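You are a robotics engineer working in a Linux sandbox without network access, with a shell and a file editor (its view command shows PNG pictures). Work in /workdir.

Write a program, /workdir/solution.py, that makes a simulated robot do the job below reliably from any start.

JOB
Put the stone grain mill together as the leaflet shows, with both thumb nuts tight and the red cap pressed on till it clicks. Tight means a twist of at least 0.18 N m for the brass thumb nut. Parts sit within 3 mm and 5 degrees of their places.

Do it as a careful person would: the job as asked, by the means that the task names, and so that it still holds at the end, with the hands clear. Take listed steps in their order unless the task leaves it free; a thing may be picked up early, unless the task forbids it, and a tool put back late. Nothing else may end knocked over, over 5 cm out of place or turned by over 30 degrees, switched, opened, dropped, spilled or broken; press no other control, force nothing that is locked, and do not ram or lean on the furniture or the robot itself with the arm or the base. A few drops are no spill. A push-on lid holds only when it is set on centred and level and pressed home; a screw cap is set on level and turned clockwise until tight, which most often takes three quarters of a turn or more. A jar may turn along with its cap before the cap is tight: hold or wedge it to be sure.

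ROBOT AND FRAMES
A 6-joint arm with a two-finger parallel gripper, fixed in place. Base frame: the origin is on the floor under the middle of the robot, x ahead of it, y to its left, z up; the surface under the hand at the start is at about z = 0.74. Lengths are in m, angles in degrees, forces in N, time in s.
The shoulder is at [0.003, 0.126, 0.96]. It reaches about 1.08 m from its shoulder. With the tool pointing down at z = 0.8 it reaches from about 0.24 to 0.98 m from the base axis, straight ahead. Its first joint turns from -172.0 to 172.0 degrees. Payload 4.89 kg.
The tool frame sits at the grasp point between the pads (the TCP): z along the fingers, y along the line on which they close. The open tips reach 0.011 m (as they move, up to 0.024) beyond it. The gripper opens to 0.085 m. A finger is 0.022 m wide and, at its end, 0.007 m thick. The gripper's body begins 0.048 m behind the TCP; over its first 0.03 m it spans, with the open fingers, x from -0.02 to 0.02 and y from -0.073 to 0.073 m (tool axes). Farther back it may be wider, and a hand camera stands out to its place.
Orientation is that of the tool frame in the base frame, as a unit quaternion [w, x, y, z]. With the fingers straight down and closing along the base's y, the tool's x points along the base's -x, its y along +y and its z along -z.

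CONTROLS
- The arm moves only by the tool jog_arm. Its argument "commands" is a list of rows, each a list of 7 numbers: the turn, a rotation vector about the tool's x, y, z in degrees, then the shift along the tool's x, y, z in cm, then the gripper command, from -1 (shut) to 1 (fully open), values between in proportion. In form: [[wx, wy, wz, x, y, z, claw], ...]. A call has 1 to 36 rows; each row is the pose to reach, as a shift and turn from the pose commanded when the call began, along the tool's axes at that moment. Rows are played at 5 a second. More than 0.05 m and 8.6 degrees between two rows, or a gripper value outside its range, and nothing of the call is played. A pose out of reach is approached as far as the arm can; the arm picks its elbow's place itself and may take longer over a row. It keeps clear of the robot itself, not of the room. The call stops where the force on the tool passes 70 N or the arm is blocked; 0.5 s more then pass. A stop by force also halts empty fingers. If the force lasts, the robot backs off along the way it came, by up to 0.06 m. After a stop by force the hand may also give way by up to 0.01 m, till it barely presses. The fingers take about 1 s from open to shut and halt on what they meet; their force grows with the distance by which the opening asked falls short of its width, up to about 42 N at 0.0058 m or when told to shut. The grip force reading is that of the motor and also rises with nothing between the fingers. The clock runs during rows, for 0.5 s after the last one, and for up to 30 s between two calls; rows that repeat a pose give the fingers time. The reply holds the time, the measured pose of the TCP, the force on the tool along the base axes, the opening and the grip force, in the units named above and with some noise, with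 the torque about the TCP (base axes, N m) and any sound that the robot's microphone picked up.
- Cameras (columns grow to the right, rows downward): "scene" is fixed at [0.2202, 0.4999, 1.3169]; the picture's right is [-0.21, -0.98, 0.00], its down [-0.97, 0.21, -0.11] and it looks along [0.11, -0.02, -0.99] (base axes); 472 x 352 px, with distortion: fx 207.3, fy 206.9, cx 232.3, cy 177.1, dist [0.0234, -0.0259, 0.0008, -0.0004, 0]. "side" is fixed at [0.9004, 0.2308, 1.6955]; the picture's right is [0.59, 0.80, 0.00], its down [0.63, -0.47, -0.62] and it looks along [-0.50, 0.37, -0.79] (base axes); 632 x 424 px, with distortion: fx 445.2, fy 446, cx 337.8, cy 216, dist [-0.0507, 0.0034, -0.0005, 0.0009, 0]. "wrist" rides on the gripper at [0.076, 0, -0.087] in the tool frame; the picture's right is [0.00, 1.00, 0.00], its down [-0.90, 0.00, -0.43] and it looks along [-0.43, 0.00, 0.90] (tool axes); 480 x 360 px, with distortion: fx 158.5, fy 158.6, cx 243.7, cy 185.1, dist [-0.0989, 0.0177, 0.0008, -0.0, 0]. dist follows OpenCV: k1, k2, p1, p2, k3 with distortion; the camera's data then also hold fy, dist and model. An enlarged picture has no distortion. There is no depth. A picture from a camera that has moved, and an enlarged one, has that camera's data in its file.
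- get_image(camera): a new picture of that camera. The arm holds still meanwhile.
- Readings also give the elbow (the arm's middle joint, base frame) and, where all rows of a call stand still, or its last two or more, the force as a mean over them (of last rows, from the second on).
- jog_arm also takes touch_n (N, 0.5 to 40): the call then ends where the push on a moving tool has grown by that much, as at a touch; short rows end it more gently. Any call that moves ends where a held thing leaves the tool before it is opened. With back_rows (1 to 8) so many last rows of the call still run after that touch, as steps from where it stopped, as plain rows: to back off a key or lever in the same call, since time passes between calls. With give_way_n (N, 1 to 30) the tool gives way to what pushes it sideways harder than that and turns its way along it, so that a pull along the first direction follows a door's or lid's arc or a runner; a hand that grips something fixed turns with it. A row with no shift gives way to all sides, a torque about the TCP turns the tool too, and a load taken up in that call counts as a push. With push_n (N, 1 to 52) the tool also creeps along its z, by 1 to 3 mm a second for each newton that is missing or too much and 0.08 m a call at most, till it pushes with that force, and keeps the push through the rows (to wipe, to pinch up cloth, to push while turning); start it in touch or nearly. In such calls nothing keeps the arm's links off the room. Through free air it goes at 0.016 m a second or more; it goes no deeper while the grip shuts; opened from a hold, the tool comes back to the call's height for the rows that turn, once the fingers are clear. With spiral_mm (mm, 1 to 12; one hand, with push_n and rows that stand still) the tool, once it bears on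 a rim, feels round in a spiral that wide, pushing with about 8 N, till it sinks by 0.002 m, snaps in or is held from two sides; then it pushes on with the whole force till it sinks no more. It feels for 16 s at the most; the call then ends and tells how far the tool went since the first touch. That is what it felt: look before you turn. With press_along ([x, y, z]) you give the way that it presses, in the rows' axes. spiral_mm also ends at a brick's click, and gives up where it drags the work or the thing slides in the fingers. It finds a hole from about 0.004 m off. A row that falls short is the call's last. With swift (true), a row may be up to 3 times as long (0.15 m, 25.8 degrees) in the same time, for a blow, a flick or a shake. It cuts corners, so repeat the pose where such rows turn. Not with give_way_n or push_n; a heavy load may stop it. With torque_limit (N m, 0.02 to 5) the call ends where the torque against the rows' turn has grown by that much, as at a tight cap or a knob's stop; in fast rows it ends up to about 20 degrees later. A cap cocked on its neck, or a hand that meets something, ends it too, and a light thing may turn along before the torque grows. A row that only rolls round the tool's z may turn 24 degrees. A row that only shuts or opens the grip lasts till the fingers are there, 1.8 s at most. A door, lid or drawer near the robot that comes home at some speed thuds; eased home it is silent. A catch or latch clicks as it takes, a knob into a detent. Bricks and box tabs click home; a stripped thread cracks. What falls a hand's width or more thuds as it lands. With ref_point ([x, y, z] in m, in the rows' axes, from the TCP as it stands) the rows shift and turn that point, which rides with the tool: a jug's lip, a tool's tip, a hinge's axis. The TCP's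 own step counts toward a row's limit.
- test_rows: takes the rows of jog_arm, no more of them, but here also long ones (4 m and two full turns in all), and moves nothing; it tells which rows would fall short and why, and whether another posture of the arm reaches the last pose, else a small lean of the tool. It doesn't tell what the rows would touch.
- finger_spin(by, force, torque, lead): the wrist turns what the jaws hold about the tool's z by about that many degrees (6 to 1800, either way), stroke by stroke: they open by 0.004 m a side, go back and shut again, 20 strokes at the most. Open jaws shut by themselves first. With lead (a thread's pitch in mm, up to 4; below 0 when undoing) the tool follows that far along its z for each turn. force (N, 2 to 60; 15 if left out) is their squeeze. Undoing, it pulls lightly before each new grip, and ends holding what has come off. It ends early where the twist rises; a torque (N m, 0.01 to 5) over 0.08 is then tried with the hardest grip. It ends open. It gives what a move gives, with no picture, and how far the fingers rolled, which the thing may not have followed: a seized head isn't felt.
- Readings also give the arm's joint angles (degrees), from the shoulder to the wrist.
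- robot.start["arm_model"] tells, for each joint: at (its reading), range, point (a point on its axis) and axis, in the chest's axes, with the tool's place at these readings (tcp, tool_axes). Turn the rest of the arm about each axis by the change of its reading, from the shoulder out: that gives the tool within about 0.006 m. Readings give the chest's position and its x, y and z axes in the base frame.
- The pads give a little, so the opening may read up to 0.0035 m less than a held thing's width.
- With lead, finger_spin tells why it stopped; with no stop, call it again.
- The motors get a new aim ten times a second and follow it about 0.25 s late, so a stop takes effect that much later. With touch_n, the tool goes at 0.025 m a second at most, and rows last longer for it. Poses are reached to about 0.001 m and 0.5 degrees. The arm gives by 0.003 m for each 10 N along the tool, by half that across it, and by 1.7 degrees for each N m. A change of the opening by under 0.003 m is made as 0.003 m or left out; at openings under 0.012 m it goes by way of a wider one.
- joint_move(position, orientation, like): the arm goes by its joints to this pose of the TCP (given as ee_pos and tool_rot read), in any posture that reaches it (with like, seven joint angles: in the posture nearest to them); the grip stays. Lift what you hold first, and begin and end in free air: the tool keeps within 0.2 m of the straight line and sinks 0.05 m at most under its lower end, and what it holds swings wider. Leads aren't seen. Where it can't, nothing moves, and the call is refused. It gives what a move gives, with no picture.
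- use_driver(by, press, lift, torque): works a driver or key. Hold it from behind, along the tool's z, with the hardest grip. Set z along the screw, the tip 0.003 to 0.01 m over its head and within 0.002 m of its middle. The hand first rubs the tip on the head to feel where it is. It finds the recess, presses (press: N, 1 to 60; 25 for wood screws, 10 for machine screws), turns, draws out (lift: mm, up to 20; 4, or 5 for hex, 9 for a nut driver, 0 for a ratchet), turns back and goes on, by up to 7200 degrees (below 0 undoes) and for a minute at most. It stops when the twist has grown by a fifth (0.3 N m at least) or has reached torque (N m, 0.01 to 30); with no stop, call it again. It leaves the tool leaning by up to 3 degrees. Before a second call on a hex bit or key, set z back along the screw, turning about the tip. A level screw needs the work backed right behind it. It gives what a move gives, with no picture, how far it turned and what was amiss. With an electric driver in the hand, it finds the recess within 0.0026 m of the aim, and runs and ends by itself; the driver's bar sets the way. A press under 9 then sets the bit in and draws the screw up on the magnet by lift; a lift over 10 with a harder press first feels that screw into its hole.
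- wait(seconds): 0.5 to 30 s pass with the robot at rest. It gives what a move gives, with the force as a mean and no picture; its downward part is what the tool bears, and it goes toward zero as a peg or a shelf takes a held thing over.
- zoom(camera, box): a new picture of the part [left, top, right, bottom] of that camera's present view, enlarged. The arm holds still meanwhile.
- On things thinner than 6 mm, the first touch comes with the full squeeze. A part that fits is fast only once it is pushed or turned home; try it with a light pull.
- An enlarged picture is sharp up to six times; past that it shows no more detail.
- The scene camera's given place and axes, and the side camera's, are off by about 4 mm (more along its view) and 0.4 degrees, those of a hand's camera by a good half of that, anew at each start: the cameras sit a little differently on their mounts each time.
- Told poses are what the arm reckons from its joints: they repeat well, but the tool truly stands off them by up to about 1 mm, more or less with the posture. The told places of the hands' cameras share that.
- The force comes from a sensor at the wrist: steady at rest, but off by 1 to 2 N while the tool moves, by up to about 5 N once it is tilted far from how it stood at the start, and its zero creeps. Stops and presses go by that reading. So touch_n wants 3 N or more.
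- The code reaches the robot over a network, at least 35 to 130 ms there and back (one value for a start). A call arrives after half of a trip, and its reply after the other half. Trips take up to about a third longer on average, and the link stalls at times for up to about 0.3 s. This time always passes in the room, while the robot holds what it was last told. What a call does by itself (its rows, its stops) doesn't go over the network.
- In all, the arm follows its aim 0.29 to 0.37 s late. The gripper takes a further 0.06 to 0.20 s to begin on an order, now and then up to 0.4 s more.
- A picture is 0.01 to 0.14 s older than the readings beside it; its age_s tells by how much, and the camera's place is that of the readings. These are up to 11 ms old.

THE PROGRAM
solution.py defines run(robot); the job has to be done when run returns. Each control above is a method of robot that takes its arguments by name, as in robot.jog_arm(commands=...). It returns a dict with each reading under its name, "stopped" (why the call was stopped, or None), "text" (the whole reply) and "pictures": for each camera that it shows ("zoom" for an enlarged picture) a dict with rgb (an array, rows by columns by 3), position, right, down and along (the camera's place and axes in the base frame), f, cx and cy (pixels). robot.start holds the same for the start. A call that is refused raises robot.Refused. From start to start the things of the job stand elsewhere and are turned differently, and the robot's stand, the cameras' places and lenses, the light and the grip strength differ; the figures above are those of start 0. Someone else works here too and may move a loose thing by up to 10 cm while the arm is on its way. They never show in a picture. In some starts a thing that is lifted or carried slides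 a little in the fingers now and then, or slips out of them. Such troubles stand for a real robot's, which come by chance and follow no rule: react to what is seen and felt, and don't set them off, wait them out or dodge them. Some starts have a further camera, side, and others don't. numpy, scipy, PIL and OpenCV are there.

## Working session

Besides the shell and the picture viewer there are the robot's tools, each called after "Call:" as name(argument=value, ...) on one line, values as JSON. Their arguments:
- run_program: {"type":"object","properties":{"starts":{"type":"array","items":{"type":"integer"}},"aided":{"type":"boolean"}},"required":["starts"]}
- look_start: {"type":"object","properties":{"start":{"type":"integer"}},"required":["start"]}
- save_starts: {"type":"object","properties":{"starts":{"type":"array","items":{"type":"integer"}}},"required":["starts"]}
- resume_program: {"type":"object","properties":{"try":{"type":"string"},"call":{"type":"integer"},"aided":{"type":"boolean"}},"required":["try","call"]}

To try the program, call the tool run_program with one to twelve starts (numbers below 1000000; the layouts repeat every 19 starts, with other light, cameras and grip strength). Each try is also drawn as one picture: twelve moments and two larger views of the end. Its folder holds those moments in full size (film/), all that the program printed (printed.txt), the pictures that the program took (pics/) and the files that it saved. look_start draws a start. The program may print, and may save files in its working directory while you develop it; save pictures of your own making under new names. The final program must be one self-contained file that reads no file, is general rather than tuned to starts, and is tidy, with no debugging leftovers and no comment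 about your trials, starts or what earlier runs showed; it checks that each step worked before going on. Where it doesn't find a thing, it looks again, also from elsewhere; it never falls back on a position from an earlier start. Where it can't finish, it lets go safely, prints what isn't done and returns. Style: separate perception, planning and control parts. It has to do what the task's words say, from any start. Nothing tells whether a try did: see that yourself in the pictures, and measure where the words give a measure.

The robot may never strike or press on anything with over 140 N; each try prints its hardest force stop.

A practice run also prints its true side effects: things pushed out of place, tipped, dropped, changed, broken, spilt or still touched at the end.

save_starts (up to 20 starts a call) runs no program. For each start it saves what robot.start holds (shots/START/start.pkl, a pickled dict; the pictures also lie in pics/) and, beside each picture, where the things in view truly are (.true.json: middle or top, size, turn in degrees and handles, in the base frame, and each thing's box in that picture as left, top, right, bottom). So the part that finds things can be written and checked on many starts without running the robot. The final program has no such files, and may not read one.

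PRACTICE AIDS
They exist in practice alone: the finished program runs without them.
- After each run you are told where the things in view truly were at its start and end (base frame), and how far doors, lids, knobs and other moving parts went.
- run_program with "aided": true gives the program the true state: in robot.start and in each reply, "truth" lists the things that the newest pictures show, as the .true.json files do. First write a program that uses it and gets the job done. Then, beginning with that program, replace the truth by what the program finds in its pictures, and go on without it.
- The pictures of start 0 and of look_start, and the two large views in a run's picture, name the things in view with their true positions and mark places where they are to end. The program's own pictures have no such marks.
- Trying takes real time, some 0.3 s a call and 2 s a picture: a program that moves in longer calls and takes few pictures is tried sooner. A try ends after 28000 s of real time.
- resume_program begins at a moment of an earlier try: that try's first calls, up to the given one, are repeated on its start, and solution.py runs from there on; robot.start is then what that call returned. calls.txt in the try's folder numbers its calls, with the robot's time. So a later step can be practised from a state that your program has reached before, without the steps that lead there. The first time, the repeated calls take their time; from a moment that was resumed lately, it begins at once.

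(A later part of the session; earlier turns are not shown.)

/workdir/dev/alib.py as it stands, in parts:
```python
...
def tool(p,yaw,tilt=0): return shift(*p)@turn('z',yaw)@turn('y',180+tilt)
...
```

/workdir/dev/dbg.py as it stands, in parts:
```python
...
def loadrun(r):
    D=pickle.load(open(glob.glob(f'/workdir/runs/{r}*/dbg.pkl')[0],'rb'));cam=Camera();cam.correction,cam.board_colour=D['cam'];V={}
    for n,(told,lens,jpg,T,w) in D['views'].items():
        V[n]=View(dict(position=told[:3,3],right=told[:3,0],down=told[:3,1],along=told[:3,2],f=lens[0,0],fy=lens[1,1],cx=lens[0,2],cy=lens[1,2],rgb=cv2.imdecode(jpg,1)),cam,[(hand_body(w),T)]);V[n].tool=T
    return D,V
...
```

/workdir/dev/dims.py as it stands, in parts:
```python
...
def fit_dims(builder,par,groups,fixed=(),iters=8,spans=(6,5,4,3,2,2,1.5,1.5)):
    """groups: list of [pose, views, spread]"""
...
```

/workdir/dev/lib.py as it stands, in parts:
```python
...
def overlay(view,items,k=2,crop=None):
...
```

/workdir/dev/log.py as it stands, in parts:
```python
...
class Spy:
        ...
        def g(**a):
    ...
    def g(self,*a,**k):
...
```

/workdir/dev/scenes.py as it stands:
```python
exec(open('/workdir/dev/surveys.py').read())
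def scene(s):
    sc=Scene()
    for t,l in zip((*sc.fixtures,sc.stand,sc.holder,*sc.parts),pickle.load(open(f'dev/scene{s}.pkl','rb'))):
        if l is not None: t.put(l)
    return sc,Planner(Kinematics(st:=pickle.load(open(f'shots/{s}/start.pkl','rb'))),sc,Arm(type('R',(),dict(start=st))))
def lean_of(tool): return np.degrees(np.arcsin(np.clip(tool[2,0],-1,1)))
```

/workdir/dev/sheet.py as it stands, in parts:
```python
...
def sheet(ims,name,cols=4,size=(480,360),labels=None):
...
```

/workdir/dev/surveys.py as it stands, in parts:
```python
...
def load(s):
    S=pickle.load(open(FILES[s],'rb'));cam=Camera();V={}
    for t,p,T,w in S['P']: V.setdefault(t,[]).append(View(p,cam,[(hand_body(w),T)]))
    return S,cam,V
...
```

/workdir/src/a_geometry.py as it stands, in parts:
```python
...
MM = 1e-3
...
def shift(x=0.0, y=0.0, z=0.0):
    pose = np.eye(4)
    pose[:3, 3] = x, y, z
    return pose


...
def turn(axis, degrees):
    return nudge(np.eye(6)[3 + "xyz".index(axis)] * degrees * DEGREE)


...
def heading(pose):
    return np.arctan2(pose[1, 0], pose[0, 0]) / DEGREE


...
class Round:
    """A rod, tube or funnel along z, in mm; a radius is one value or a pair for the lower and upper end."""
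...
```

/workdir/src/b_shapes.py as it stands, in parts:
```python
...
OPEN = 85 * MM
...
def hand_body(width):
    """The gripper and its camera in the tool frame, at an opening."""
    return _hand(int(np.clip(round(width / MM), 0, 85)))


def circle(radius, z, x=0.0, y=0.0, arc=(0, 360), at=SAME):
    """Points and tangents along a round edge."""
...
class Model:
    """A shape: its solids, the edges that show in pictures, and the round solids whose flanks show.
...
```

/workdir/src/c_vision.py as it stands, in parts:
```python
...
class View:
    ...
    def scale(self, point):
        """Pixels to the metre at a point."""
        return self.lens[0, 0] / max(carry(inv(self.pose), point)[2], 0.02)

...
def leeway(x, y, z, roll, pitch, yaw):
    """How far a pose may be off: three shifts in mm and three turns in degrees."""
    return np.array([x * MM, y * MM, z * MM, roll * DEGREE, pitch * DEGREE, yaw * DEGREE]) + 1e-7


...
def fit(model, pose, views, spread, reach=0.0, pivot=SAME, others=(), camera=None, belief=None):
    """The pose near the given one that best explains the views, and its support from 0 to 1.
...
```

```bash
cd /workdir; cat dev/lib.py dev/dims.py dev/build.sh dev/t_plan.py; grep -n "" runs/022_start3/printed.txt | sed -n '/thumb nut/,$p' | cut -c1-260 | tail -120
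```

```text
import pickle,sys,glob,time
sys.path.insert(0,'/workdir/dev');from sheet import *
for f in sorted(glob.glob('/workdir/src/*.py')): exec(compile(open(f).read(),f,'exec'))
np.set_printoptions(precision=2,suppress=True,linewidth=200)
def overlay(view,items,k=2,crop=None):
    im=cv2.resize(view.rgb.astype('u1'),None,fx=k,fy=k,interpolation=cv2.INTER_CUBIC);A=[]
    for model,pose in items:
        s=Sighting(view,model,pose)
        if not len(s): continue
        px=s.expected(pose)[0];A.append(px)
        for p in px: cv2.circle(im,(int((p[0]+.5)*k*16-8),int((p[1]+.5)*k*16-8)),12,(0,255,255),-1,cv2.LINE_AA,4)
    if crop and A:
        A=np.vstack(A);lo=np.maximum((A.min(0)-crop)*k,0).astype(int);hi=((A.max(0)+crop)*k).astype(int);im=im[lo[1]:hi[1],lo[0]:hi[0]]
    return im
def fmt(P):
    return f"{P[:3,3]*1e3} yaw {heading(P):.2f} tilt {angle_between(P[:3,2],UP):.2f}"
exec(open('/workdir/dev/lib.py').read())
def fit_dims(builder,par,groups,fixed=(),iters=8,spans=(6,5,4,3,2,2,1.5,1.5)):
    """groups: list of [pose, views, spread]"""
    par=dict(par);names=[k for k in par if k not in fixed];p0=dict(par)
    for span in spans:
        M=builder(**par);n=len(names);N=n+6*len(groups)
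        A=np.zeros((N,N));b=np.zeros(N)
        for i,k in enumerate(names): A[i,i]+=1/2.**2;b[i]-=(par[k]-p0[k])/2.**2
        Ms=[builder(**dict(par,**{k:par[k]+1e-3})) for k in names]
        for gi,(P,views,spread) in enumerate(groups):
            o=n+6*gi;A[o:o+6,o:o+6]+=np.diag(np.array(spread,float)**-2.)
            for v in views:
                s=Sighting(v,M,P)
                if len(s)<10: continue
                eye=carry(inv(P),v.eye);allp=M.edges_from(eye)[0];mask=v.shows(carry(P,allp),[(M.body,P)])
                s.seek(P,span);m=s.misses(P);J=np.zeros((N,len(s)));keep=s.points
                for i,Mi in enumerate(Ms):
                    q=Mi.edges_from(eye)[0]
                    if len(q)==len(allp): s.points=q[mask];J[i]=(s.misses(P)-m)/1e-3
                s.points=keep
                for i in range(6): J[o+i]=(s.misses(P@nudge(np.eye(6)[i]*1e-5))-m)/1e-5
                w=s.weights/(1+(m/span)**2)**2*0.3/0.25
                A+=(J*w)@J.T;b-=(J*w)@m
        x=np.linalg.solve(A,b);C=np.sqrt(np.diag(inv(A)))
        for i,k in enumerate(names): par[k]+=x[i]
        for gi,g in enumerate(groups): g[0]=g[0]@nudge(x[n+6*gi:n+6*gi+6])
    print(builder.__name__,' '.join(f'{k}={par[k]:.2f}'+('' if C[i]<0.15 else f'(~{C[i]:.1f})') for i,k in enumerate(names)))
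    return builder(**par)
D=pickle.load(open('runs/007_start4/data.pkl','rb'))
cam=Camera();cam.correction,PS=pickle.load(open('dev/cal4.pkl','rb'))
S2=pickle.load(open('runs/006_start2/side.pkl','rb'));SV2=pickle.load(open('runs/006_start2/survey.pkl','rb'))
cam2=Camera()
def truth_pose(t,off=(0,0,0)):
    return shift(t['centre'][0],t['centre'][1],0.752)@turn('z',t['yaw'])@shift(*np.array(off)*MM)
def groups(name,off=(0,0,0),yaw=1e-5):
    G=[]
    for (n,i),ps in D['views'].items():
        if n==name: G.append([truth_pose(D['truth'][i],off),[View(p,cam) for p in ps],[.01,.01,1e-6,1e-6,1e-6,yaw]])
    return G
def side(name,M,off=(0,0,0),yaw=1e-5):
    G=[]
    for (n,i,px),p in S2.items():
        if n==name:
            v=View(p,cam2);P=truth_pose(SV2['T'][i],off)
            P,s=fit(M,P,[v],[.004,.004,.004,1e-5,1e-5,yaw],reach=0.005)
            G.append([P,[v],[.01,.01,.01,1e-6,1e-6,yaw]])
    return G
#!/bin/bash
# usage: build.sh [extra dev files...]
cd /workdir; cat src/*.py "$@" > solution.py; python3 -c "import ast;ast.parse(open('solution.py').read())"; wc -l solution.py
exec(open('/workdir/dev/scenes.py').read())
for s in map(int,sys.argv[1:]):
    sc,pl=scene(s);o=[];t0=time.time()
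    for st in STEPS:
        t=[t for t in sc.loose if t.model is st.model][0];t1=time.time()
        p=pl.transfer(t,pl.seat(st));n=st.model.name.split()[0 if st.model in (BED,RUNNER) else -1][:4]
        if p is None:
            p=pl.transfer(t,next(pl.parkings(t)));n+=' PARK'
        o.append(n+(' NONE' if p is None else ' %.1f/%.0f'%(p.cost,lean_of(p.tool))+(str([b.model.name.split()[-1] for b in dict.fromkeys(p.blockers)]) if p.blockers else '')))
        t.put(sc.stand.pose@st.place,sc.stand)
    print(s,'%.0fs'%(time.time()-t0),', '.join(o),flush=True)
180:do ['thumb nut'] #381 t=803
181:pick ['thumb nut'] #381 t=803
182:    see thumb nut #386 e0.64 p0.65 s0.90 d[-0.41 -0.2  -0.21 -0.07  0.25  2.38]
183:    see thumb nut #395 e0.57 p0.42 s0.89 d[-3.87  0.51 -4.21  1.65  4.77 -0.17]
184:    in hand d [-0.23  0.19  0.05 -0.04 -0.02  0.  ] true-believed [ 0.17  0.13 -1.28] tilt 0/0.4
185:  held thumb nut w 27.9 lean -1 F [-0.35 -0.92 -1.63]
186:    see stand #401 e0.70 p0.53 s0.33 d[-0.24 -0.68  0.33 -0.01  0.17  0.08]
187:    see thumb nut #402 e0.51 p0.47 s0.89 d[-3.4   0.58 -3.72  0.32  4.45  0.03]
188:SLIDE 0.12 [ 0.17 -0.12 -0.46 -1.28  0.51 -0.26]
189:    in hand d [-0.26 -0.06  0.02  0.23 -0.19 -0.01] true-believed [ 0.79  0.   -0.7 ] tilt 1/0.2
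190:  trim err [-0.    0.14 -0.06] [-0.14 -0.14 -0.19]
191:    #404 jog_ar [4] touch at[ 67.31   0.33 191.04] F=[-0.9 -1.  -0.5] T=[ 0.13 -0.09  0.  ] w=27.9 
192:NUT z 190.8429333609961
193:    #405 finger [1800, 1.25, 0.25] None at[ 66.78  -0.07 187.84] F=[-0.07 -1.51 -1.18] T=[ 0.18 -0.04  0.  ] w=41.6 
194:       t: 909.6 | 
195:NUT z 187.63251958984162
196:    #406 finger [1800, 1.25, 0.25] None at[ 67.97  -0.43 185.53] F=[ 0.06 -0.94 -0.72] T=[ 0.17  0.01 -0.01] w=41.6 
197:       t: 973.4 | 
198:NUT z 185.32984414571007
199:    #407 finger [1800, 1.25, 0.25] the twist at the wrist rose to the torque asked for at[ 68.4    0.12 185.33] F=[-0.1  -0.97 -0.77] T=[ 0.15 -0.07  0.  ] w=41.2 
200:       t: 998.9 | 
201:NUT z 185.1361592884293
202:    #408 finger [1800, 1.25, 0.25] the twist at the wrist rose to the torque asked for at[ 69.05   0.96 185.54] F=[ 0.42 -0.94 -1.04] T=[0.15 0.03 0.02] w=41.2 
203:       t: 1011.3 | 
204:  TRUE steel spindle [  1.    0.2 138. ] foot 54 yaw 0.0 tilt 0 | stand [0.311, 0.711, 0.851] -10.0
205:  TRUE brass thumb nut [ 68.1  -0.2 191. ] foot 184 yaw 8.0 tilt 0 | stand [0.311, 0.711, 0.851] -10.0
206:do ['thumb nut'] #411 t=1015
207:pick ['thumb nut'] #411 t=1015
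208:    see thumb nut #416 e0.60 p0.70 s0.90 d[-0.31  0.63  0.2   0.05 -0.44  0.48]
209:    see thumb nut #424 e0.53 p0.57 s0.89 d[ 2.81  0.73 -3.54  1.51 -2.92  0.01]
210:    in hand d [-0.17 -0.23  0.03 -0.52 -0.49 -0.01] true-believed [ 0.82  0.52 -1.73] tilt 0/1.2
211:  held thumb nut w 27.9 lean -0 F [ 0.1  -0.87 -1.7 ]
212:    see stand #430 e0.62 p0.70 s0.33 d[ 0.19  0.65  0.7  -0.05 -0.06 -0.17]
213:    see thumb nut #431 e0.57 p0.50 s0.89 d[ 2.52  1.26 -3.61  0.93 -2.92  0.04]
214:SLIDE 0.31 [-0.1   0.43  0.08  0.02 -0.29 -0.02]
215:    in hand d [-0.02  0.57  0.06 -0.39 -0.42 -0.  ] true-believed [ 1.15 -0.51 -1.07] tilt 1/0.4
216:  trim err [-0.25 -0.3   0.15] [-0.06 -0.36 -0.09]
217:    #434 jog_ar [4] touch at[-67.29   0.32 194.55] F=[ 2.2  1.8 -3.2] T=[ 0.14 -0.09 -0.01] w=27.9 
218:NUT z 194.4771637073851
219:    #435 finger [1800, 1.25, 0.25] the grip shut on nothing at[-76.67   0.57 199.56] F=[-1.91 -0.82  0.42] T=[0.15 0.04 0.  ] w=11.6 
220:       t: 1074.7 | 
221:NUT z 199.50324442021983
222:    #436 finger [1800, 1.25, 0.25] the grip shut on nothing at[-71.92   6.4  198.09] F=[ 0.31 -0.74 -1.07] T=[ 0.13  0.02 -0.01] w=0.0 ['heard: thud']
223:       t: 1096.8 | 
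224:NUT z 197.99962619433674
225:    #437 finger [1800, 1.25, 0.25] the jaws are shut, and hold nothing at[-71.84   6.41 198.09] F=[ 0.3  -0.77 -1.06] T=[ 0.13  0.   -0.01] w=0.0 
226:       t: 1099.0 | 
227:NUT z 197.99962619433674
228:    #438 finger [1800, 1.25, 0.25] the jaws are shut, and hold nothing at[-71.84   6.41 198.09] F=[ 0.29 -0.81 -1.06] T=[ 0.13  0.   -0.02] w=0.0 
229:       t: 1101.3 | 
230:  TRUE steel spindle [  0.   0. 138.] foot 54 yaw 0.0 tilt 0 | stand [0.311, 0.711, 0.851] -10.0
231:  TRUE brass thumb nut [ 68.1  -0.2 191. ] foot 184 yaw 8.0 tilt 0 | stand [0.311, 0.711, 0.851] -10.0
232:do ['crank'] #441 t=1105
233:pick ['crank'] #441 t=1105
234:    see crank #446 e0.68 p0.63 s0.93 d[0.85 1.02 0.24 0.45 1.07 0.84]
235:!!! SETBACK the fingers missed the crank #455
236:find_missing ['crank']
237:  still missing []
238:pick ['crank'] #462 t=1147
239:    see crank #467 e0.66 p0.57 s0.94 d[ 0.36  0.42 -0.3   0.77  0.99  0.17]
240:!!! SETBACK the fingers missed the crank #475
241:find_missing ['crank']
242:  still missing []
243:pick ['crank'] #482 t=1195
244:    see crank #487 e0.67 p0.59 s0.92 d[ 0.04  0.25  0.34  0.38  1.08 -0.09]
245:!!! SETBACK the fingers missed the crank #496
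246:find_missing ['crank']
247:  still missing []
248:pick ['crank'] #503 t=1243
249:    see crank #508 e0.69 p0.64 s0.93 d[-0.11  0.37  0.    0.63  1.08  0.34]
250:!!! SETBACK the fingers missed the crank #517
251:Traceback (most recent call last):
252:  File "solution.py", line 1876, in g
253:    try: r=f(self,*a,**k)
254:           ~^^^^^^^^^^^^^
255:  File "solution.py", line 1617, in pick
256:    raise Setback(f"the fingers missed the {thing.model.name}")
257:<run_path>.Setback: the fingers missed the crank
258:END real 927 s, cpu 94, sim 1276 s, calls 517
```

```bash
cd /workdir; sed -n '446,460p' runs/022_start3/calls.txt | cut -c1-400; ls runs/022_start3 runs/022_start3/pics | head -30; python3 dev/dbg.py 022_start3 441-455
```

```text
446 1115.7 s zoom
447 1118.4 s jog_arm
448 1120.1 s jog_arm
449 1121.4 s jog_arm
450 1122.8 s jog_arm
451 1124.1 s jog_arm
452 1124.2 s zoom
453 1127.4 s jog_arm
454 1129.5 s jog_arm
455 1131.5 s jog_arm
456 1133.2 s jog_arm
457 1137.0 s jog_arm
458 1137.0 s zoom
459 1141.4 s jog_arm
460 1141.5 s zoom
runs/022_start3:
calls.txt
dbg.pkl
film
film.png
pics
printed.txt
solution.py

runs/022_start3/pics:
000_scene.json
000_scene.png
000_side.json
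000_side.png
000_wrist.json
000_wrist.png
004_zoom.json
004_zoom.png
006_zoom.json
006_zoom.png
009_zoom.json
009_zoom.png
013_zoom.json
013_zoom.png
015_zoom.json
015_zoom.png
018_zoom.json
018_zoom.png
021_zoom.json
021_zoom.png
```

View /workdir/m1.png

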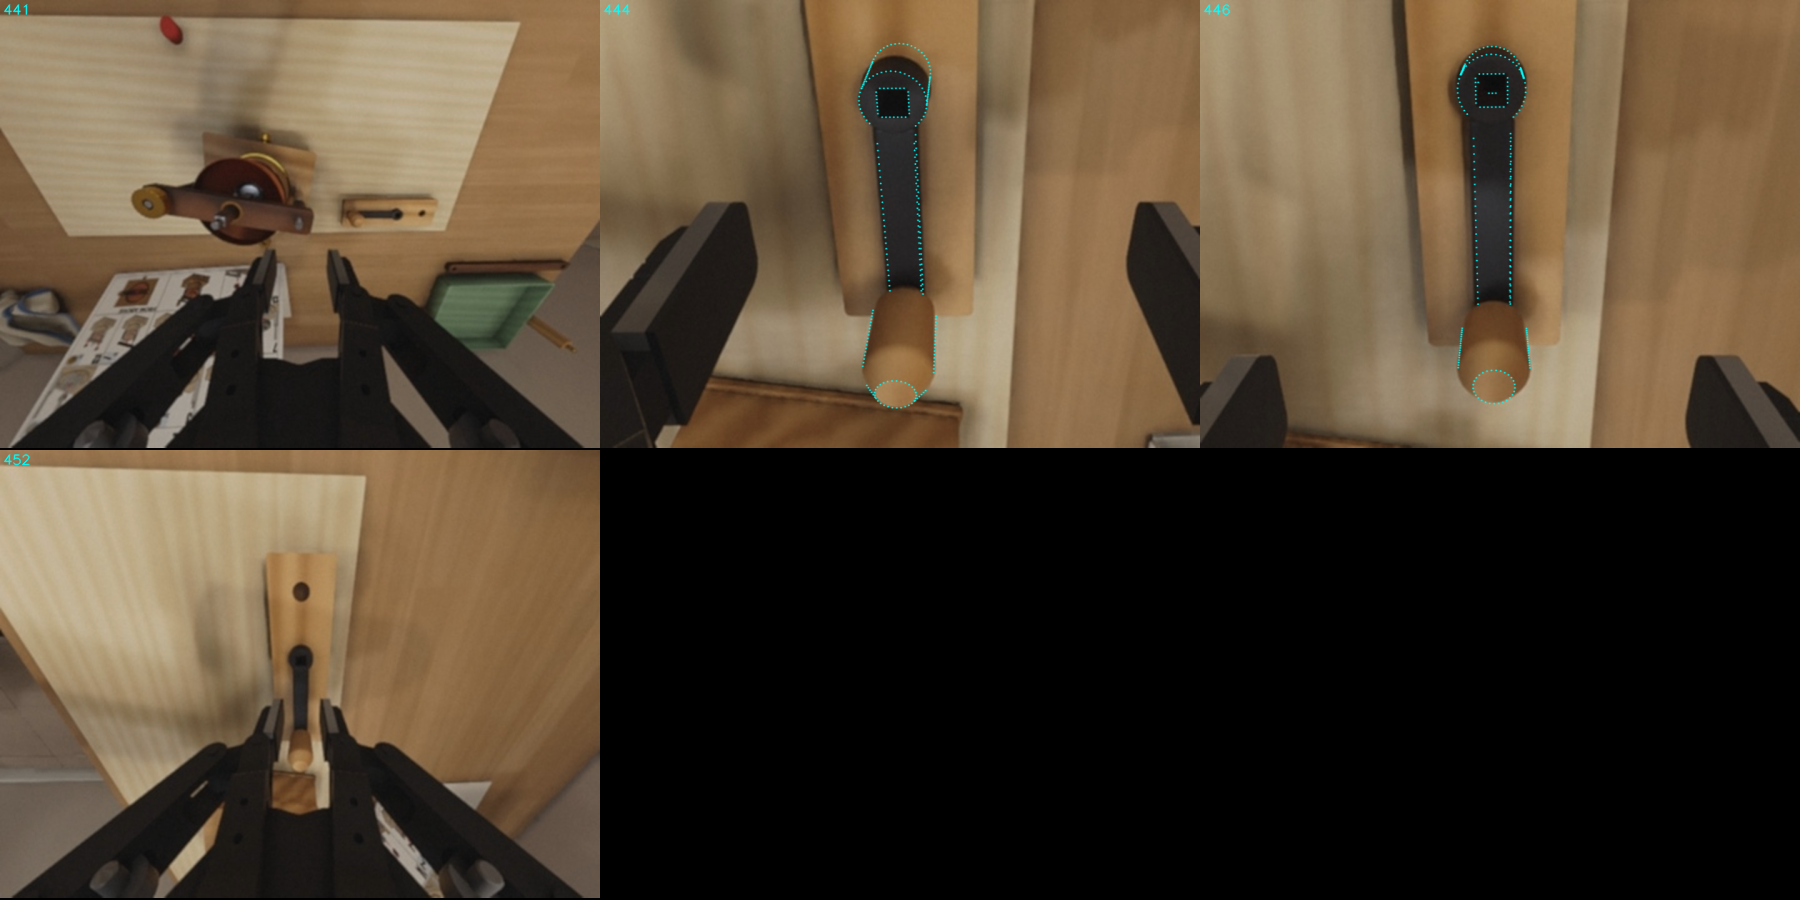

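```bash
cd /workdir; cat > dev/t_c1.py <<'E'
exec(open('/workdir/dev/dbg.py').read())
D,V=loadrun('022_start3')
ims=[]
for n in (384,386,395,402,444,446):
    if n in V:
        ims.append(cv2.resize(V[n].rgb.astype('u1'),None,fx=2,fy=2,interpolation=cv2.INTER_CUBIC)); print(n,V[n].rgb.shape)
ims=[np.clip((im/255.)**0.6*255,0,255).astype('u1') for im in ims]
sheet(ims,'m1.png',cols=3,size=(640,480))
E
python3 dev/t_c1.py; cat dev/sheet.py; cat dev/t_dims2.py
```

```text
384 (358, 480, 3)
386 (358, 480, 3)
395 (358, 480, 3)
402 (358, 480, 3)
444 (358, 480, 3)
446 (358, 480, 3)
import cv2,numpy as np
def sheet(ims,name,cols=4,size=(480,360),labels=None):
    o=[]
    for i,im in enumerate(ims):
        s=min(size[0]/im.shape[1],size[1]/im.shape[0])
        a=cv2.resize(np.ascontiguousarray(im),None,fx=s,fy=s,interpolation=cv2.INTER_CUBIC if s>1 else cv2.INTER_AREA)
        if a.ndim==2: a=cv2.cvtColor(a,cv2.COLOR_GRAY2RGB)
        b=np.zeros((size[1],size[0],3),'u1');b[:a.shape[0],:a.shape[1]]=a[:size[1],:size[0]]
        if labels: cv2.putText(b,str(labels[i]),(3,14),0,0.45,(0,255,255),1,cv2.LINE_AA)
        o.append(b)
    while len(o)%cols:o.append(o[0]*0)
    cv2.imwrite(name,np.vstack([np.hstack(o[i:i+cols]) for i in range(0,len(o),cols)])[:,:,::-1])
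exec(open('/workdir/dev/dims.py').read())
cam2.correction=pickle.load(open('dev/cal2.pkl','rb'))
def defaults(f): return dict(zip(f.__code__.co_varnames,[d+0.003 for d in f.__defaults__]))
def spindle(sq=5,z0=22,z1=157,pr=3.6,h=168,fr=7,zf=20):
    S=[Round((0,zf),fr),Block((-sq,sq),(-sq,sq),(zf,z1)),Round((z1,h),pr)]
    E=[circle(pr,h),circle(fr,zf),*rectangle((-sq,sq),(-sq,sq),z1)]+[line((a*sq,b*sq,z0+3),(a*sq,b*sq,z1)) for a in(1,-1) for b in (1,-1)]
    return Model('',S,E,flanks=(2,))
def holder(x0=-20,x1=160,Y=24,h=18,r0=7.5,xh=58,r1=12.5):
    return Model('',[Block((x0,x1),(-Y,Y),(0,h))],[*rectangle((x0,x1),(-Y,Y),h,3),circle(r0,h),circle(r1,h,xh)])
def crank(hr=12,hh=28,sq=5.5,a0=20,a1=28,aw=7,x1=101,kx=89,kr=12,k0=33,k1=63,kt=70,ktr=7):
    at=shift(kx*MM)
    S=[Round((0,hh),hr),Block((hr-2,x1),(-aw,aw),(a0,a1)),Round((a1,k0),(ktr,kr),at=at),Round((k0,k1),kr,at=at),Round((k1,kt),(kr,ktr),at=at)]
    E=[circle(hr,0),circle(hr,hh,arc=(40,320)),*rectangle((-sq,sq),(-sq,sq),hh),*rectangle((-sq,sq),(-sq,sq),0),circle(ktr,kt,kx)]
    E+=[line((hr+2,s*aw,z),(x1-2,s*aw,z)) for s in (1,-1) for z in (a0,a1)]+[line((x1,-aw,z),(x1,aw,z)) for z in (a0,a1)]+[line((x1,s*aw,a0),(x1,s*aw,a1)) for s in (1,-1)]
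    return Model('',S,E,flanks=(0,2,3,4))
ims=[]
V=[View(p,cam) for p in D['views'][('steel spindle',3)]]
G=[[shift(0.142,0.62,0.756),V,[.002,.002,1e-6,.003,.003,.05]]]
M=fit_dims(spindle,defaults(spindle),G);print(fmt(G[0][0]))
GH=[[shift(0.142,0.62,0.752),V,[.002,.002,1e-6,1e-6,1e-6,.05]]]
H=fit_dims(holder,defaults(holder),GH,spans=(10,8,6,5,4,3,2,2,1.5));print(fmt(GH[0][0]))
for v in V[1:5]: ims.append(overlay(v,[(M,G[0][0]),(H,GH[0][0])]))
V=[View(p,cam) for p in D['views'][('black crank',9)]][:4]
best=[]
for yaw in range(0,360,45):
  for s in (90,-90):
    P=shift(0.471,0.565,0.764)@turn('z',yaw)@turn('x',s)@shift(-0.0445,0,-0.035)
    P,sup=fit(crank(),P,V,[.004,.004,.001,.05,.1,.01],reach=0.005);best.append((sup,yaw,s,P))
best.sort(key=lambda b:-b[0]);print([b[:3] for b in best[:3]])
G=[[best[0][3],V,[.003,.003,.003,.05,.05,.05]]]
M=fit_dims(crank,defaults(crank),G,spans=(10,8,6,5,4,3,2,2,1.5));print(fmt(G[0][0]),G[0][0])
for v in V: ims.append(overlay(v,[(M,G[0][0])]))
sheet(ims,'m1.png',cols=3,size=(640,480))
```

View /workdir/m1.png

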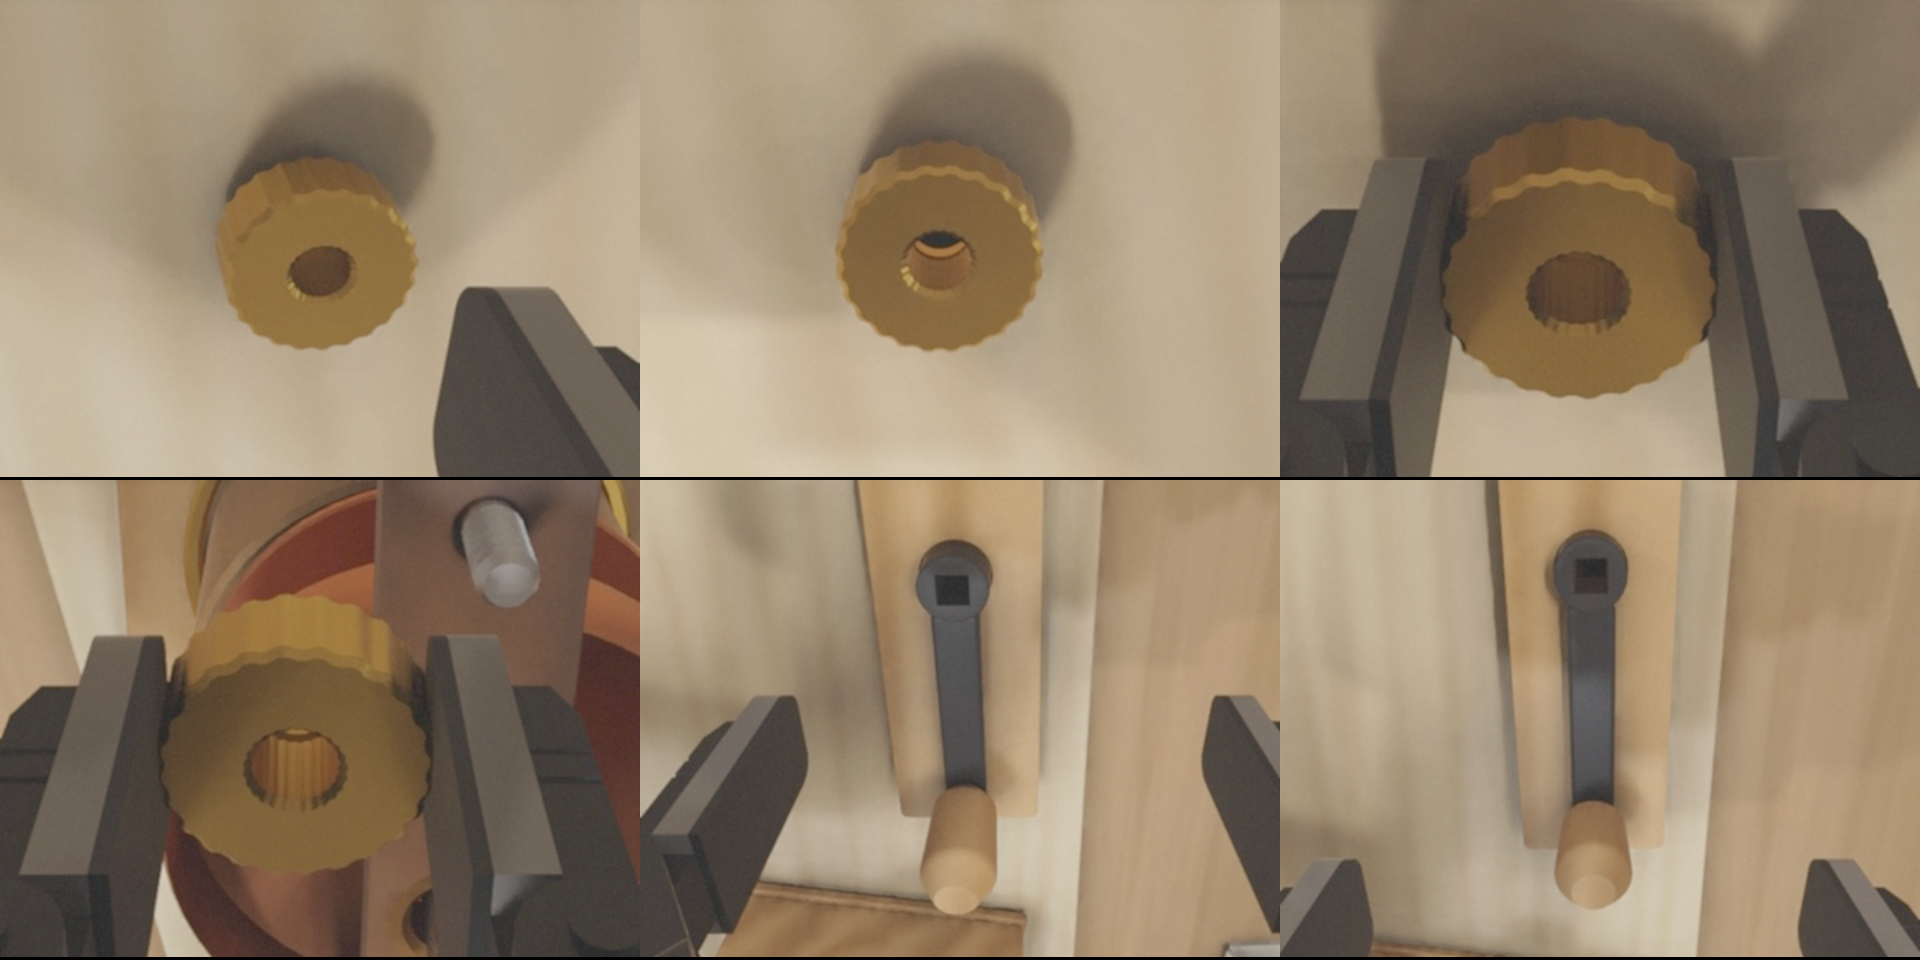

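```bash
cd /workdir; cat > dev/dims3.py <<'E'
exec(open('/workdir/dev/dbg.py').read())
src=open('/workdir/dev/dims.py').read()
exec(src[src.index('def fit_dims'):src.index("D=pickle.load")])
def defaults(f): return dict(zip(f.__code__.co_varnames,[d+0.003 for d in f.__defaults__]))
RUNS={}
def gather(name,runs,closing=True,level=True):
    G=[]
    for r in runs:
        if r not in RUNS: RUNS[r]=loadrun(r)
        D,V=RUNS[r];ground=D['states']['end']['things'][0][0][2,3];seen=set()
        for n,nm,P,P0,vs in D['ov']:
            if nm!=name or tuple(vs) in seen or P[2,3]-ground>0.012 or len(vs)>2: continue
            if V[vs[0]].scale(P[:3,3])<1500: continue
            if len(vs)==1 and (not closing or norm(P[:3,3]-V[vs[0]].tool[:3,3])>0.2 or V[vs[0]].blockers[0][0] is hand_body(OPEN)): continue
            seen.add(tuple(vs))
            Q=shift(*P0[:2,3],ground)@turn('z',heading(P)) if level else P
            if len(vs)==2 and level: Q[:2,3]=P[:2,3]
            G.append([Q,[V[k] for k in vs],[.002,.002,2e-5 if level else .002,1e-4 if level else .02,1e-4 if level else .02,.05]])
    return G
R22=['022_start1/','022_start3','022_start14']
R22=[r.rstrip('/') for r in R22]
def show(M,G,n=9,name='m1.png',crop=25):
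    ims=[overlay(v,[(M,g[0])],k=3,crop=crop) for g in G for v in g[1]][:n]
    ims=[np.clip((im/255.)**0.7*255,0,255).astype('u1') for im in ims]
    sheet(ims,name,cols=3,size=(600,450))
E
sed -i "s#glob.glob(f'/workdir/runs/{r}\*/dbg.pkl')\[0\]#(glob.glob(f'/workdir/runs/{r}/dbg.pkl') or glob.glob(f'/workdir/runs/{r}*/dbg.pkl'))[0]#" dev/dbg.py
cat > dev/t_c2.py <<'E'
exec(open('/workdir/dev/dims3.py').read())
def nut(R=13.8,rt=13,h=15,c=14,z0=4,rh=4.8,ri=4.1,zi=14.2):
    return Model('',[Round((z0,c),R,ri),Round((c,h),(R,rt),(ri,rh)),Round((0,z0),10,4.4)],[circle(rt,h),circle(R,c),circle(rh,h),circle(R,z0)],flanks=(0,),period=0)
G=gather('thumb nut',R22);print(len(G),[len(g[1]) for g in G])
M=fit_dims(nut,defaults(nut),G,spans=(4,3,3,2,2,1.5,1.5))
show(M,G)
E
python3 dev/t_c2.py
```

```text
12 [2, 1, 2, 1, 2, 1, 2, 1, 2, 1, 2, 1]
nut R=13.81 rt=13.03 h=15.92 c=14.87 z0=5.66 rh=5.08 ri=4.10(~2.0) zi=14.20(~2.0)
```

View /workdir/m1.png

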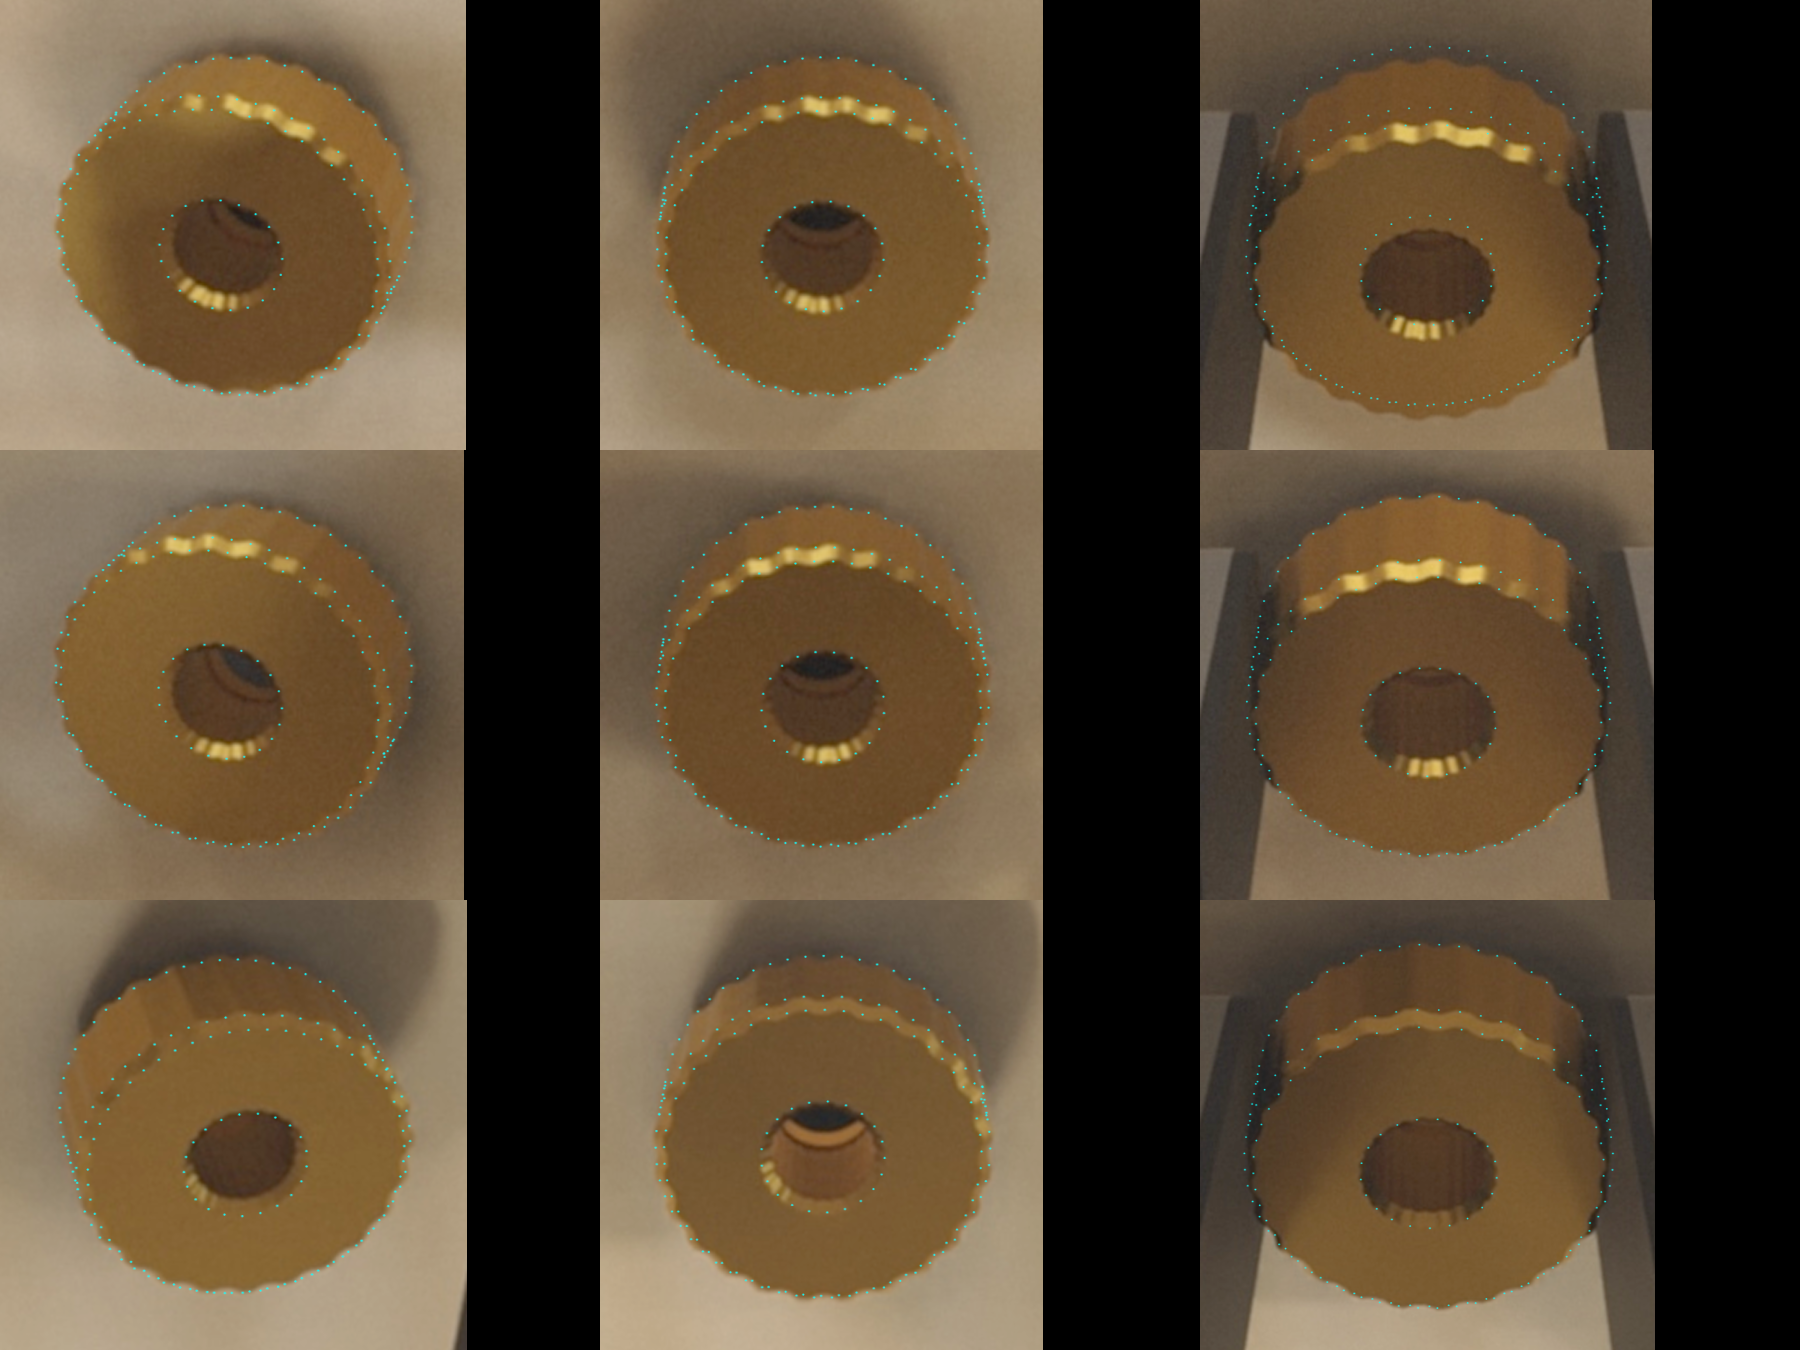

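```bash
cd /workdir; python3 - <<'E'
import json,glob
f=sorted(glob.glob('shots/*/pics/*scene*.true.json'))[0]
T=json.load(open(f));T=T if isinstance(T,list) else T.get('things',T)
print(f)
for t in T: print({k:v for k,v in t.items() if k not in('box',)})
E
grep -h "cam \[" runs/022*/printed.txt | cut -c1-200
```

```text
shots/0/pics/000_scene.true.json
{'name': 'beech mill stand', 'centre': [0.369, 0.494, 0.851], 'size': [0.17, 0.14, 0.198], 'yaw': 177.0, 'tilt': 0, 'foot_top_z': [0.752, 0.95]}
{'name': 'bronze bush', 'centre': [0.223, 0.62, 0.765], 'size': [0.028, 0.028, 0.026], 'yaw': -113.0, 'tilt': 0, 'foot_top_z': [0.752, 0.778]}
{'name': 'flat-sided bed stone', 'centre': [-0.025, 0.505, 0.762], 'size': [0.072, 0.06, 0.02], 'yaw': 0.0, 'tilt': 0, 'foot_top_z': [0.752, 0.772]}
{'name': 'steel spindle', 'centre': [-0.008, 0.62, 0.84], 'size': [0.014, 0.014, 0.168], 'yaw': 0.0, 'tilt': 0, 'foot_top_z': [0.756, 0.924]}
{'name': 'white spacer ring', 'centre': [0.017, 0.368, 0.756], 'size': [0.025, 0.025, 0.009], 'yaw': 167.0, 'tilt': 0, 'foot_top_z': [0.752, 0.761]}
{'name': 'round runner stone', 'centre': [0.09, 0.505, 0.768], 'size': [0.072, 0.072, 0.032], 'yaw': 0.0, 'tilt': 0, 'foot_top_z': [0.752, 0.784]}
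{'name': 'beech casing', 'centre': [0.52, 0.595, 0.781], 'size': [0.098, 0.098, 0.058], 'yaw': 0.0, 'tilt': 0, 'foot_top_z': [0.752, 0.81]}
{'name': 'copper hopper', 'centre': [0.691, 0.593, 0.778], 'size': [0.1, 0.098, 0.052], 'yaw': -80.0, 'tilt': 0, 'foot_top_z': [0.752, 0.804]}
{'name': 'dark bridge bar', 'centre': [0.547, 0.341, 0.758], 'size': [0.166, 0.028, 0.012], 'yaw': 179.0, 'tilt': 0, 'foot_top_z': [0.752, 0.764]}
{'name': 'black crank', 'centre': [0.094, 0.62, 0.789], 'size': [0.113, 0.026, 0.07], 'yaw': 0.0, 'tilt': 3, 'foot_top_z': [0.752, 0.826]}
{'name': 'flour catcher', 'centre': [0.216, 0.361, 0.77], 'size': [0.068, 0.106, 0.036], 'yaw': 179.0, 'tilt': 0, 'foot_top_z': [0.752, 0.788]}
{'name': 'black sleeve', 'centre': [0.308, 0.382, 0.777], 'size': [0.018, 0.018, 0.05], 'yaw': 83.0, 'tilt': 0, 'foot_top_z': [0.752, 0.802]}
{'name': 'black sleeve', 'centre': [0.388, 0.593, 0.777], 'size': [0.018, 0.018, 0.05], 'yaw': 47.0, 'tilt': 0, 'foot_top_z': [0.752, 0.802]}
{'name': 'brass thumb nut', 'centre': [0.351, 0.353, 0.759], 'size': [0.028, 0.028, 0.015], 'yaw': 159.0, 'tilt': 0, 'foot_top_z': [0.752, 0.767]}
{'name': 'brass thumb nut', 'centre': [0.604, 0.499, 0.759], 'size': [0.028, 0.028, 0.015], 'yaw': 165.0, 'tilt': 0, 'foot_top_z': [0.752, 0.767]}
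{'name': 'red spindle cap', 'centre': [0.511, 0.4, 0.759], 'size': [0.024, 0.024, 0.015], 'yaw': -58.0, 'tilt': 0, 'foot_top_z': [0.752, 0.767]}
  cam [ 0.54  1.23 -1.31 -0.14  0.2   0.09] stand [472.43 670.51 751.5 ] yaw -88.1 tilt 0.1 missing []
  cam [-0.17  0.52 -1.39 -0.08  0.1   0.1 ] stand [271.92 707.3  751.63] yaw 13.2 tilt 0.1 missing []
  cam [ 2.45  0.34  4.99 -0.24  0.3  -0.28] stand [311.22 710.53 751.52] yaw -10.1 tilt 0.0 missing []
  cam [ 1.85 -2.89 -3.63  0.03 -0.04 -0.01] stand [282.42 583.9  751.78] yaw -171.6 tilt 0.0 missing []
```

```bash
cd /workdir; cat >> dev/dims3.py <<'E'
import copy
def gather3(name,runs,M,lift=0.0):
    """two outlooks + closing view (shifted back along the line of closing)"""
    G=[]
    for r in runs:
        if r not in RUNS: RUNS[r]=loadrun(r)
        D,V=RUNS[r];ground=D['states']['end']['things'][0][0][2,3]+lift;last=None
        for n,nm,P,P0,vs in D['ov']:
            if nm!=name or P[2,3]-ground>0.012: continue
            if len(vs)==2 and V[vs[0]].scale(P[:3,3])>900 and (last is None or last[1]!=vs): last=(P,vs)
            elif len(vs)==1 and last and 6<vs[0]-last[1][1]<12 and hand_body(OPEN) is not V[vs[0]].blockers[0][0] and norm(P[:3,3]-V[vs[0]].tool[:3,3])<0.16 and abs(V[vs[0]].tool[2,3]-V[last[1][1]].tool[2,3])>0.052:
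                Q=shift(*last[0][:2,3],ground)@turn('z',heading(last[0]));views=[V[k] for k in last[1]];c=V[vs[0]]
                Q=fit(M,Q,views,leeway(2,2,.01,.01,.01,2),2*MM)[0]
                Qc=fit(M,shift(*P0[:2,3],ground)@turn('z',heading(Q)),[c],leeway(2,2,.01,.01,.01,.01),3*MM)[0]
                y=c.tool[:3,1];c=copy.copy(c);d=shift(*-((Qc-Q)[:3,3]@y)*y);c.told=d@c.told;c.blockers=[(b,d@p) for b,p in c.blockers]
                G.append([Q,views+[c],[.002,.002,2e-5,1e-4,1e-4,.05]]);last=None
                print('  x closing-outlook %.2f'%((Qc-Q)[:3,3]@c.tool[:3,0]*1e3),end='')
    print()
    return G
def run_dims(b,name,fixed=(),**k):
    G=gather3(name,R22,b(),**k);M=fit_dims(b,defaults(b),G,fixed,spans=(5,4,3,3,2,2,1.5,1.5));gather3(name,R22,M,**k);return M,G
E
cat > dev/t_c2.py <<'E'
exec(open('/workdir/dev/dims3.py').read())
def nut(R=13.8,rt=13,h=15.4,c=14.4,z0=5,rh=5):
    return Model('',[Round((z0,c),R,4.1),Round((c,h),(R,rt),(4.1,rh)),Round((0,z0),10,4.4)],[circle(rt,h),circle(R,c),circle(rh,h),circle(R,z0)],flanks=(0,),period=0)
def sleeve(R=8.9,rt=8.2,h=50.3,c=49.6,z0=.7,rh=5):
    return Model('',[Round((z0,c),R,4.4),Round((c,h),(R,rt),(4.4,rh))],[circle(rt,h),circle(R,c),circle(rh,h),circle(R,z0)],flanks=(0,),period=0)
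def ring(R=12.4,rt=11.9,h=9.3,c=8.8,z0=.5,rh=7.8):
    return Model('',[Round((z0,c),R,7.4),Round((c,h),(R,rt),(7.4,rh))],[circle(rt,h),circle(R,c),circle(rh,h),circle(R,z0)],flanks=(0,),period=0)
def bush(R=14,rt=13.3,h=26.3,c=25.6,z0=14,rh=8.3,r0=9.8):
    return Model('',[Round((z0,c),R,7.3),Round((0,z0),r0),Round((c,h),(R,rt),(7.3,rh))],[circle(rt,h),circle(R,c),circle(rh,h),circle(R,z0)],flanks=(0,1),period=0)
ims=[]
for b,n in ((nut,'thumb nut'),(sleeve,'sleeve'),(ring,'white ring'),(bush,'bronze bush')):
    M,G=run_dims(b,n);g=G[-1]
    ims+=[overlay(v,[(M,g[0])],k=3,crop=25) for v in g[1]]
sheet([np.clip((im/255.)**0.7*255,0,255).astype('u1') for im in ims],'m1.png',cols=4,size=(480,420))
E
python3 dev/t_c2.py
```

```text
  x closing-outlook -0.53  x closing-outlook -0.01  x closing-outlook -0.05  x closing-outlook 0.18  x closing-outlook -0.27  x closing-outlook 0.03
nut R=13.82 rt=13.03 h=15.93 c=14.90 z0=5.70 rh=5.08
  x closing-outlook -0.40  x closing-outlook 0.16  x closing-outlook 0.06  x closing-outlook 0.22  x closing-outlook -0.24  x closing-outlook 0.04
  x closing-outlook -0.11  x closing-outlook -0.39  x closing-outlook -0.29  x closing-outlook 0.09
sleeve R=8.92 rt=8.37 h=51.09 c=49.93 z0=1.55 rh=5.11
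  x closing-outlook 0.09  x closing-outlook -0.18  x closing-outlook -0.09  x closing-outlook 0.06
  x closing-outlook 0.11  x closing-outlook 0.06  x closing-outlook -0.03
ring R=12.53 rt=11.73 h=9.40 c=8.86 z0=1.97(~0.2) rh=7.50
  x closing-outlook 0.10  x closing-outlook -0.01  x closing-outlook -0.02
  x closing-outlook 0.01  x closing-outlook -0.10  x closing-outlook -0.22
bush R=13.96 rt=13.03 h=27.00 c=25.77 z0=15.70 rh=8.21 r0=9.91(~0.2)
  x closing-outlook 0.18  x closing-outlook 0.06  x closing-outlook -0.05
```

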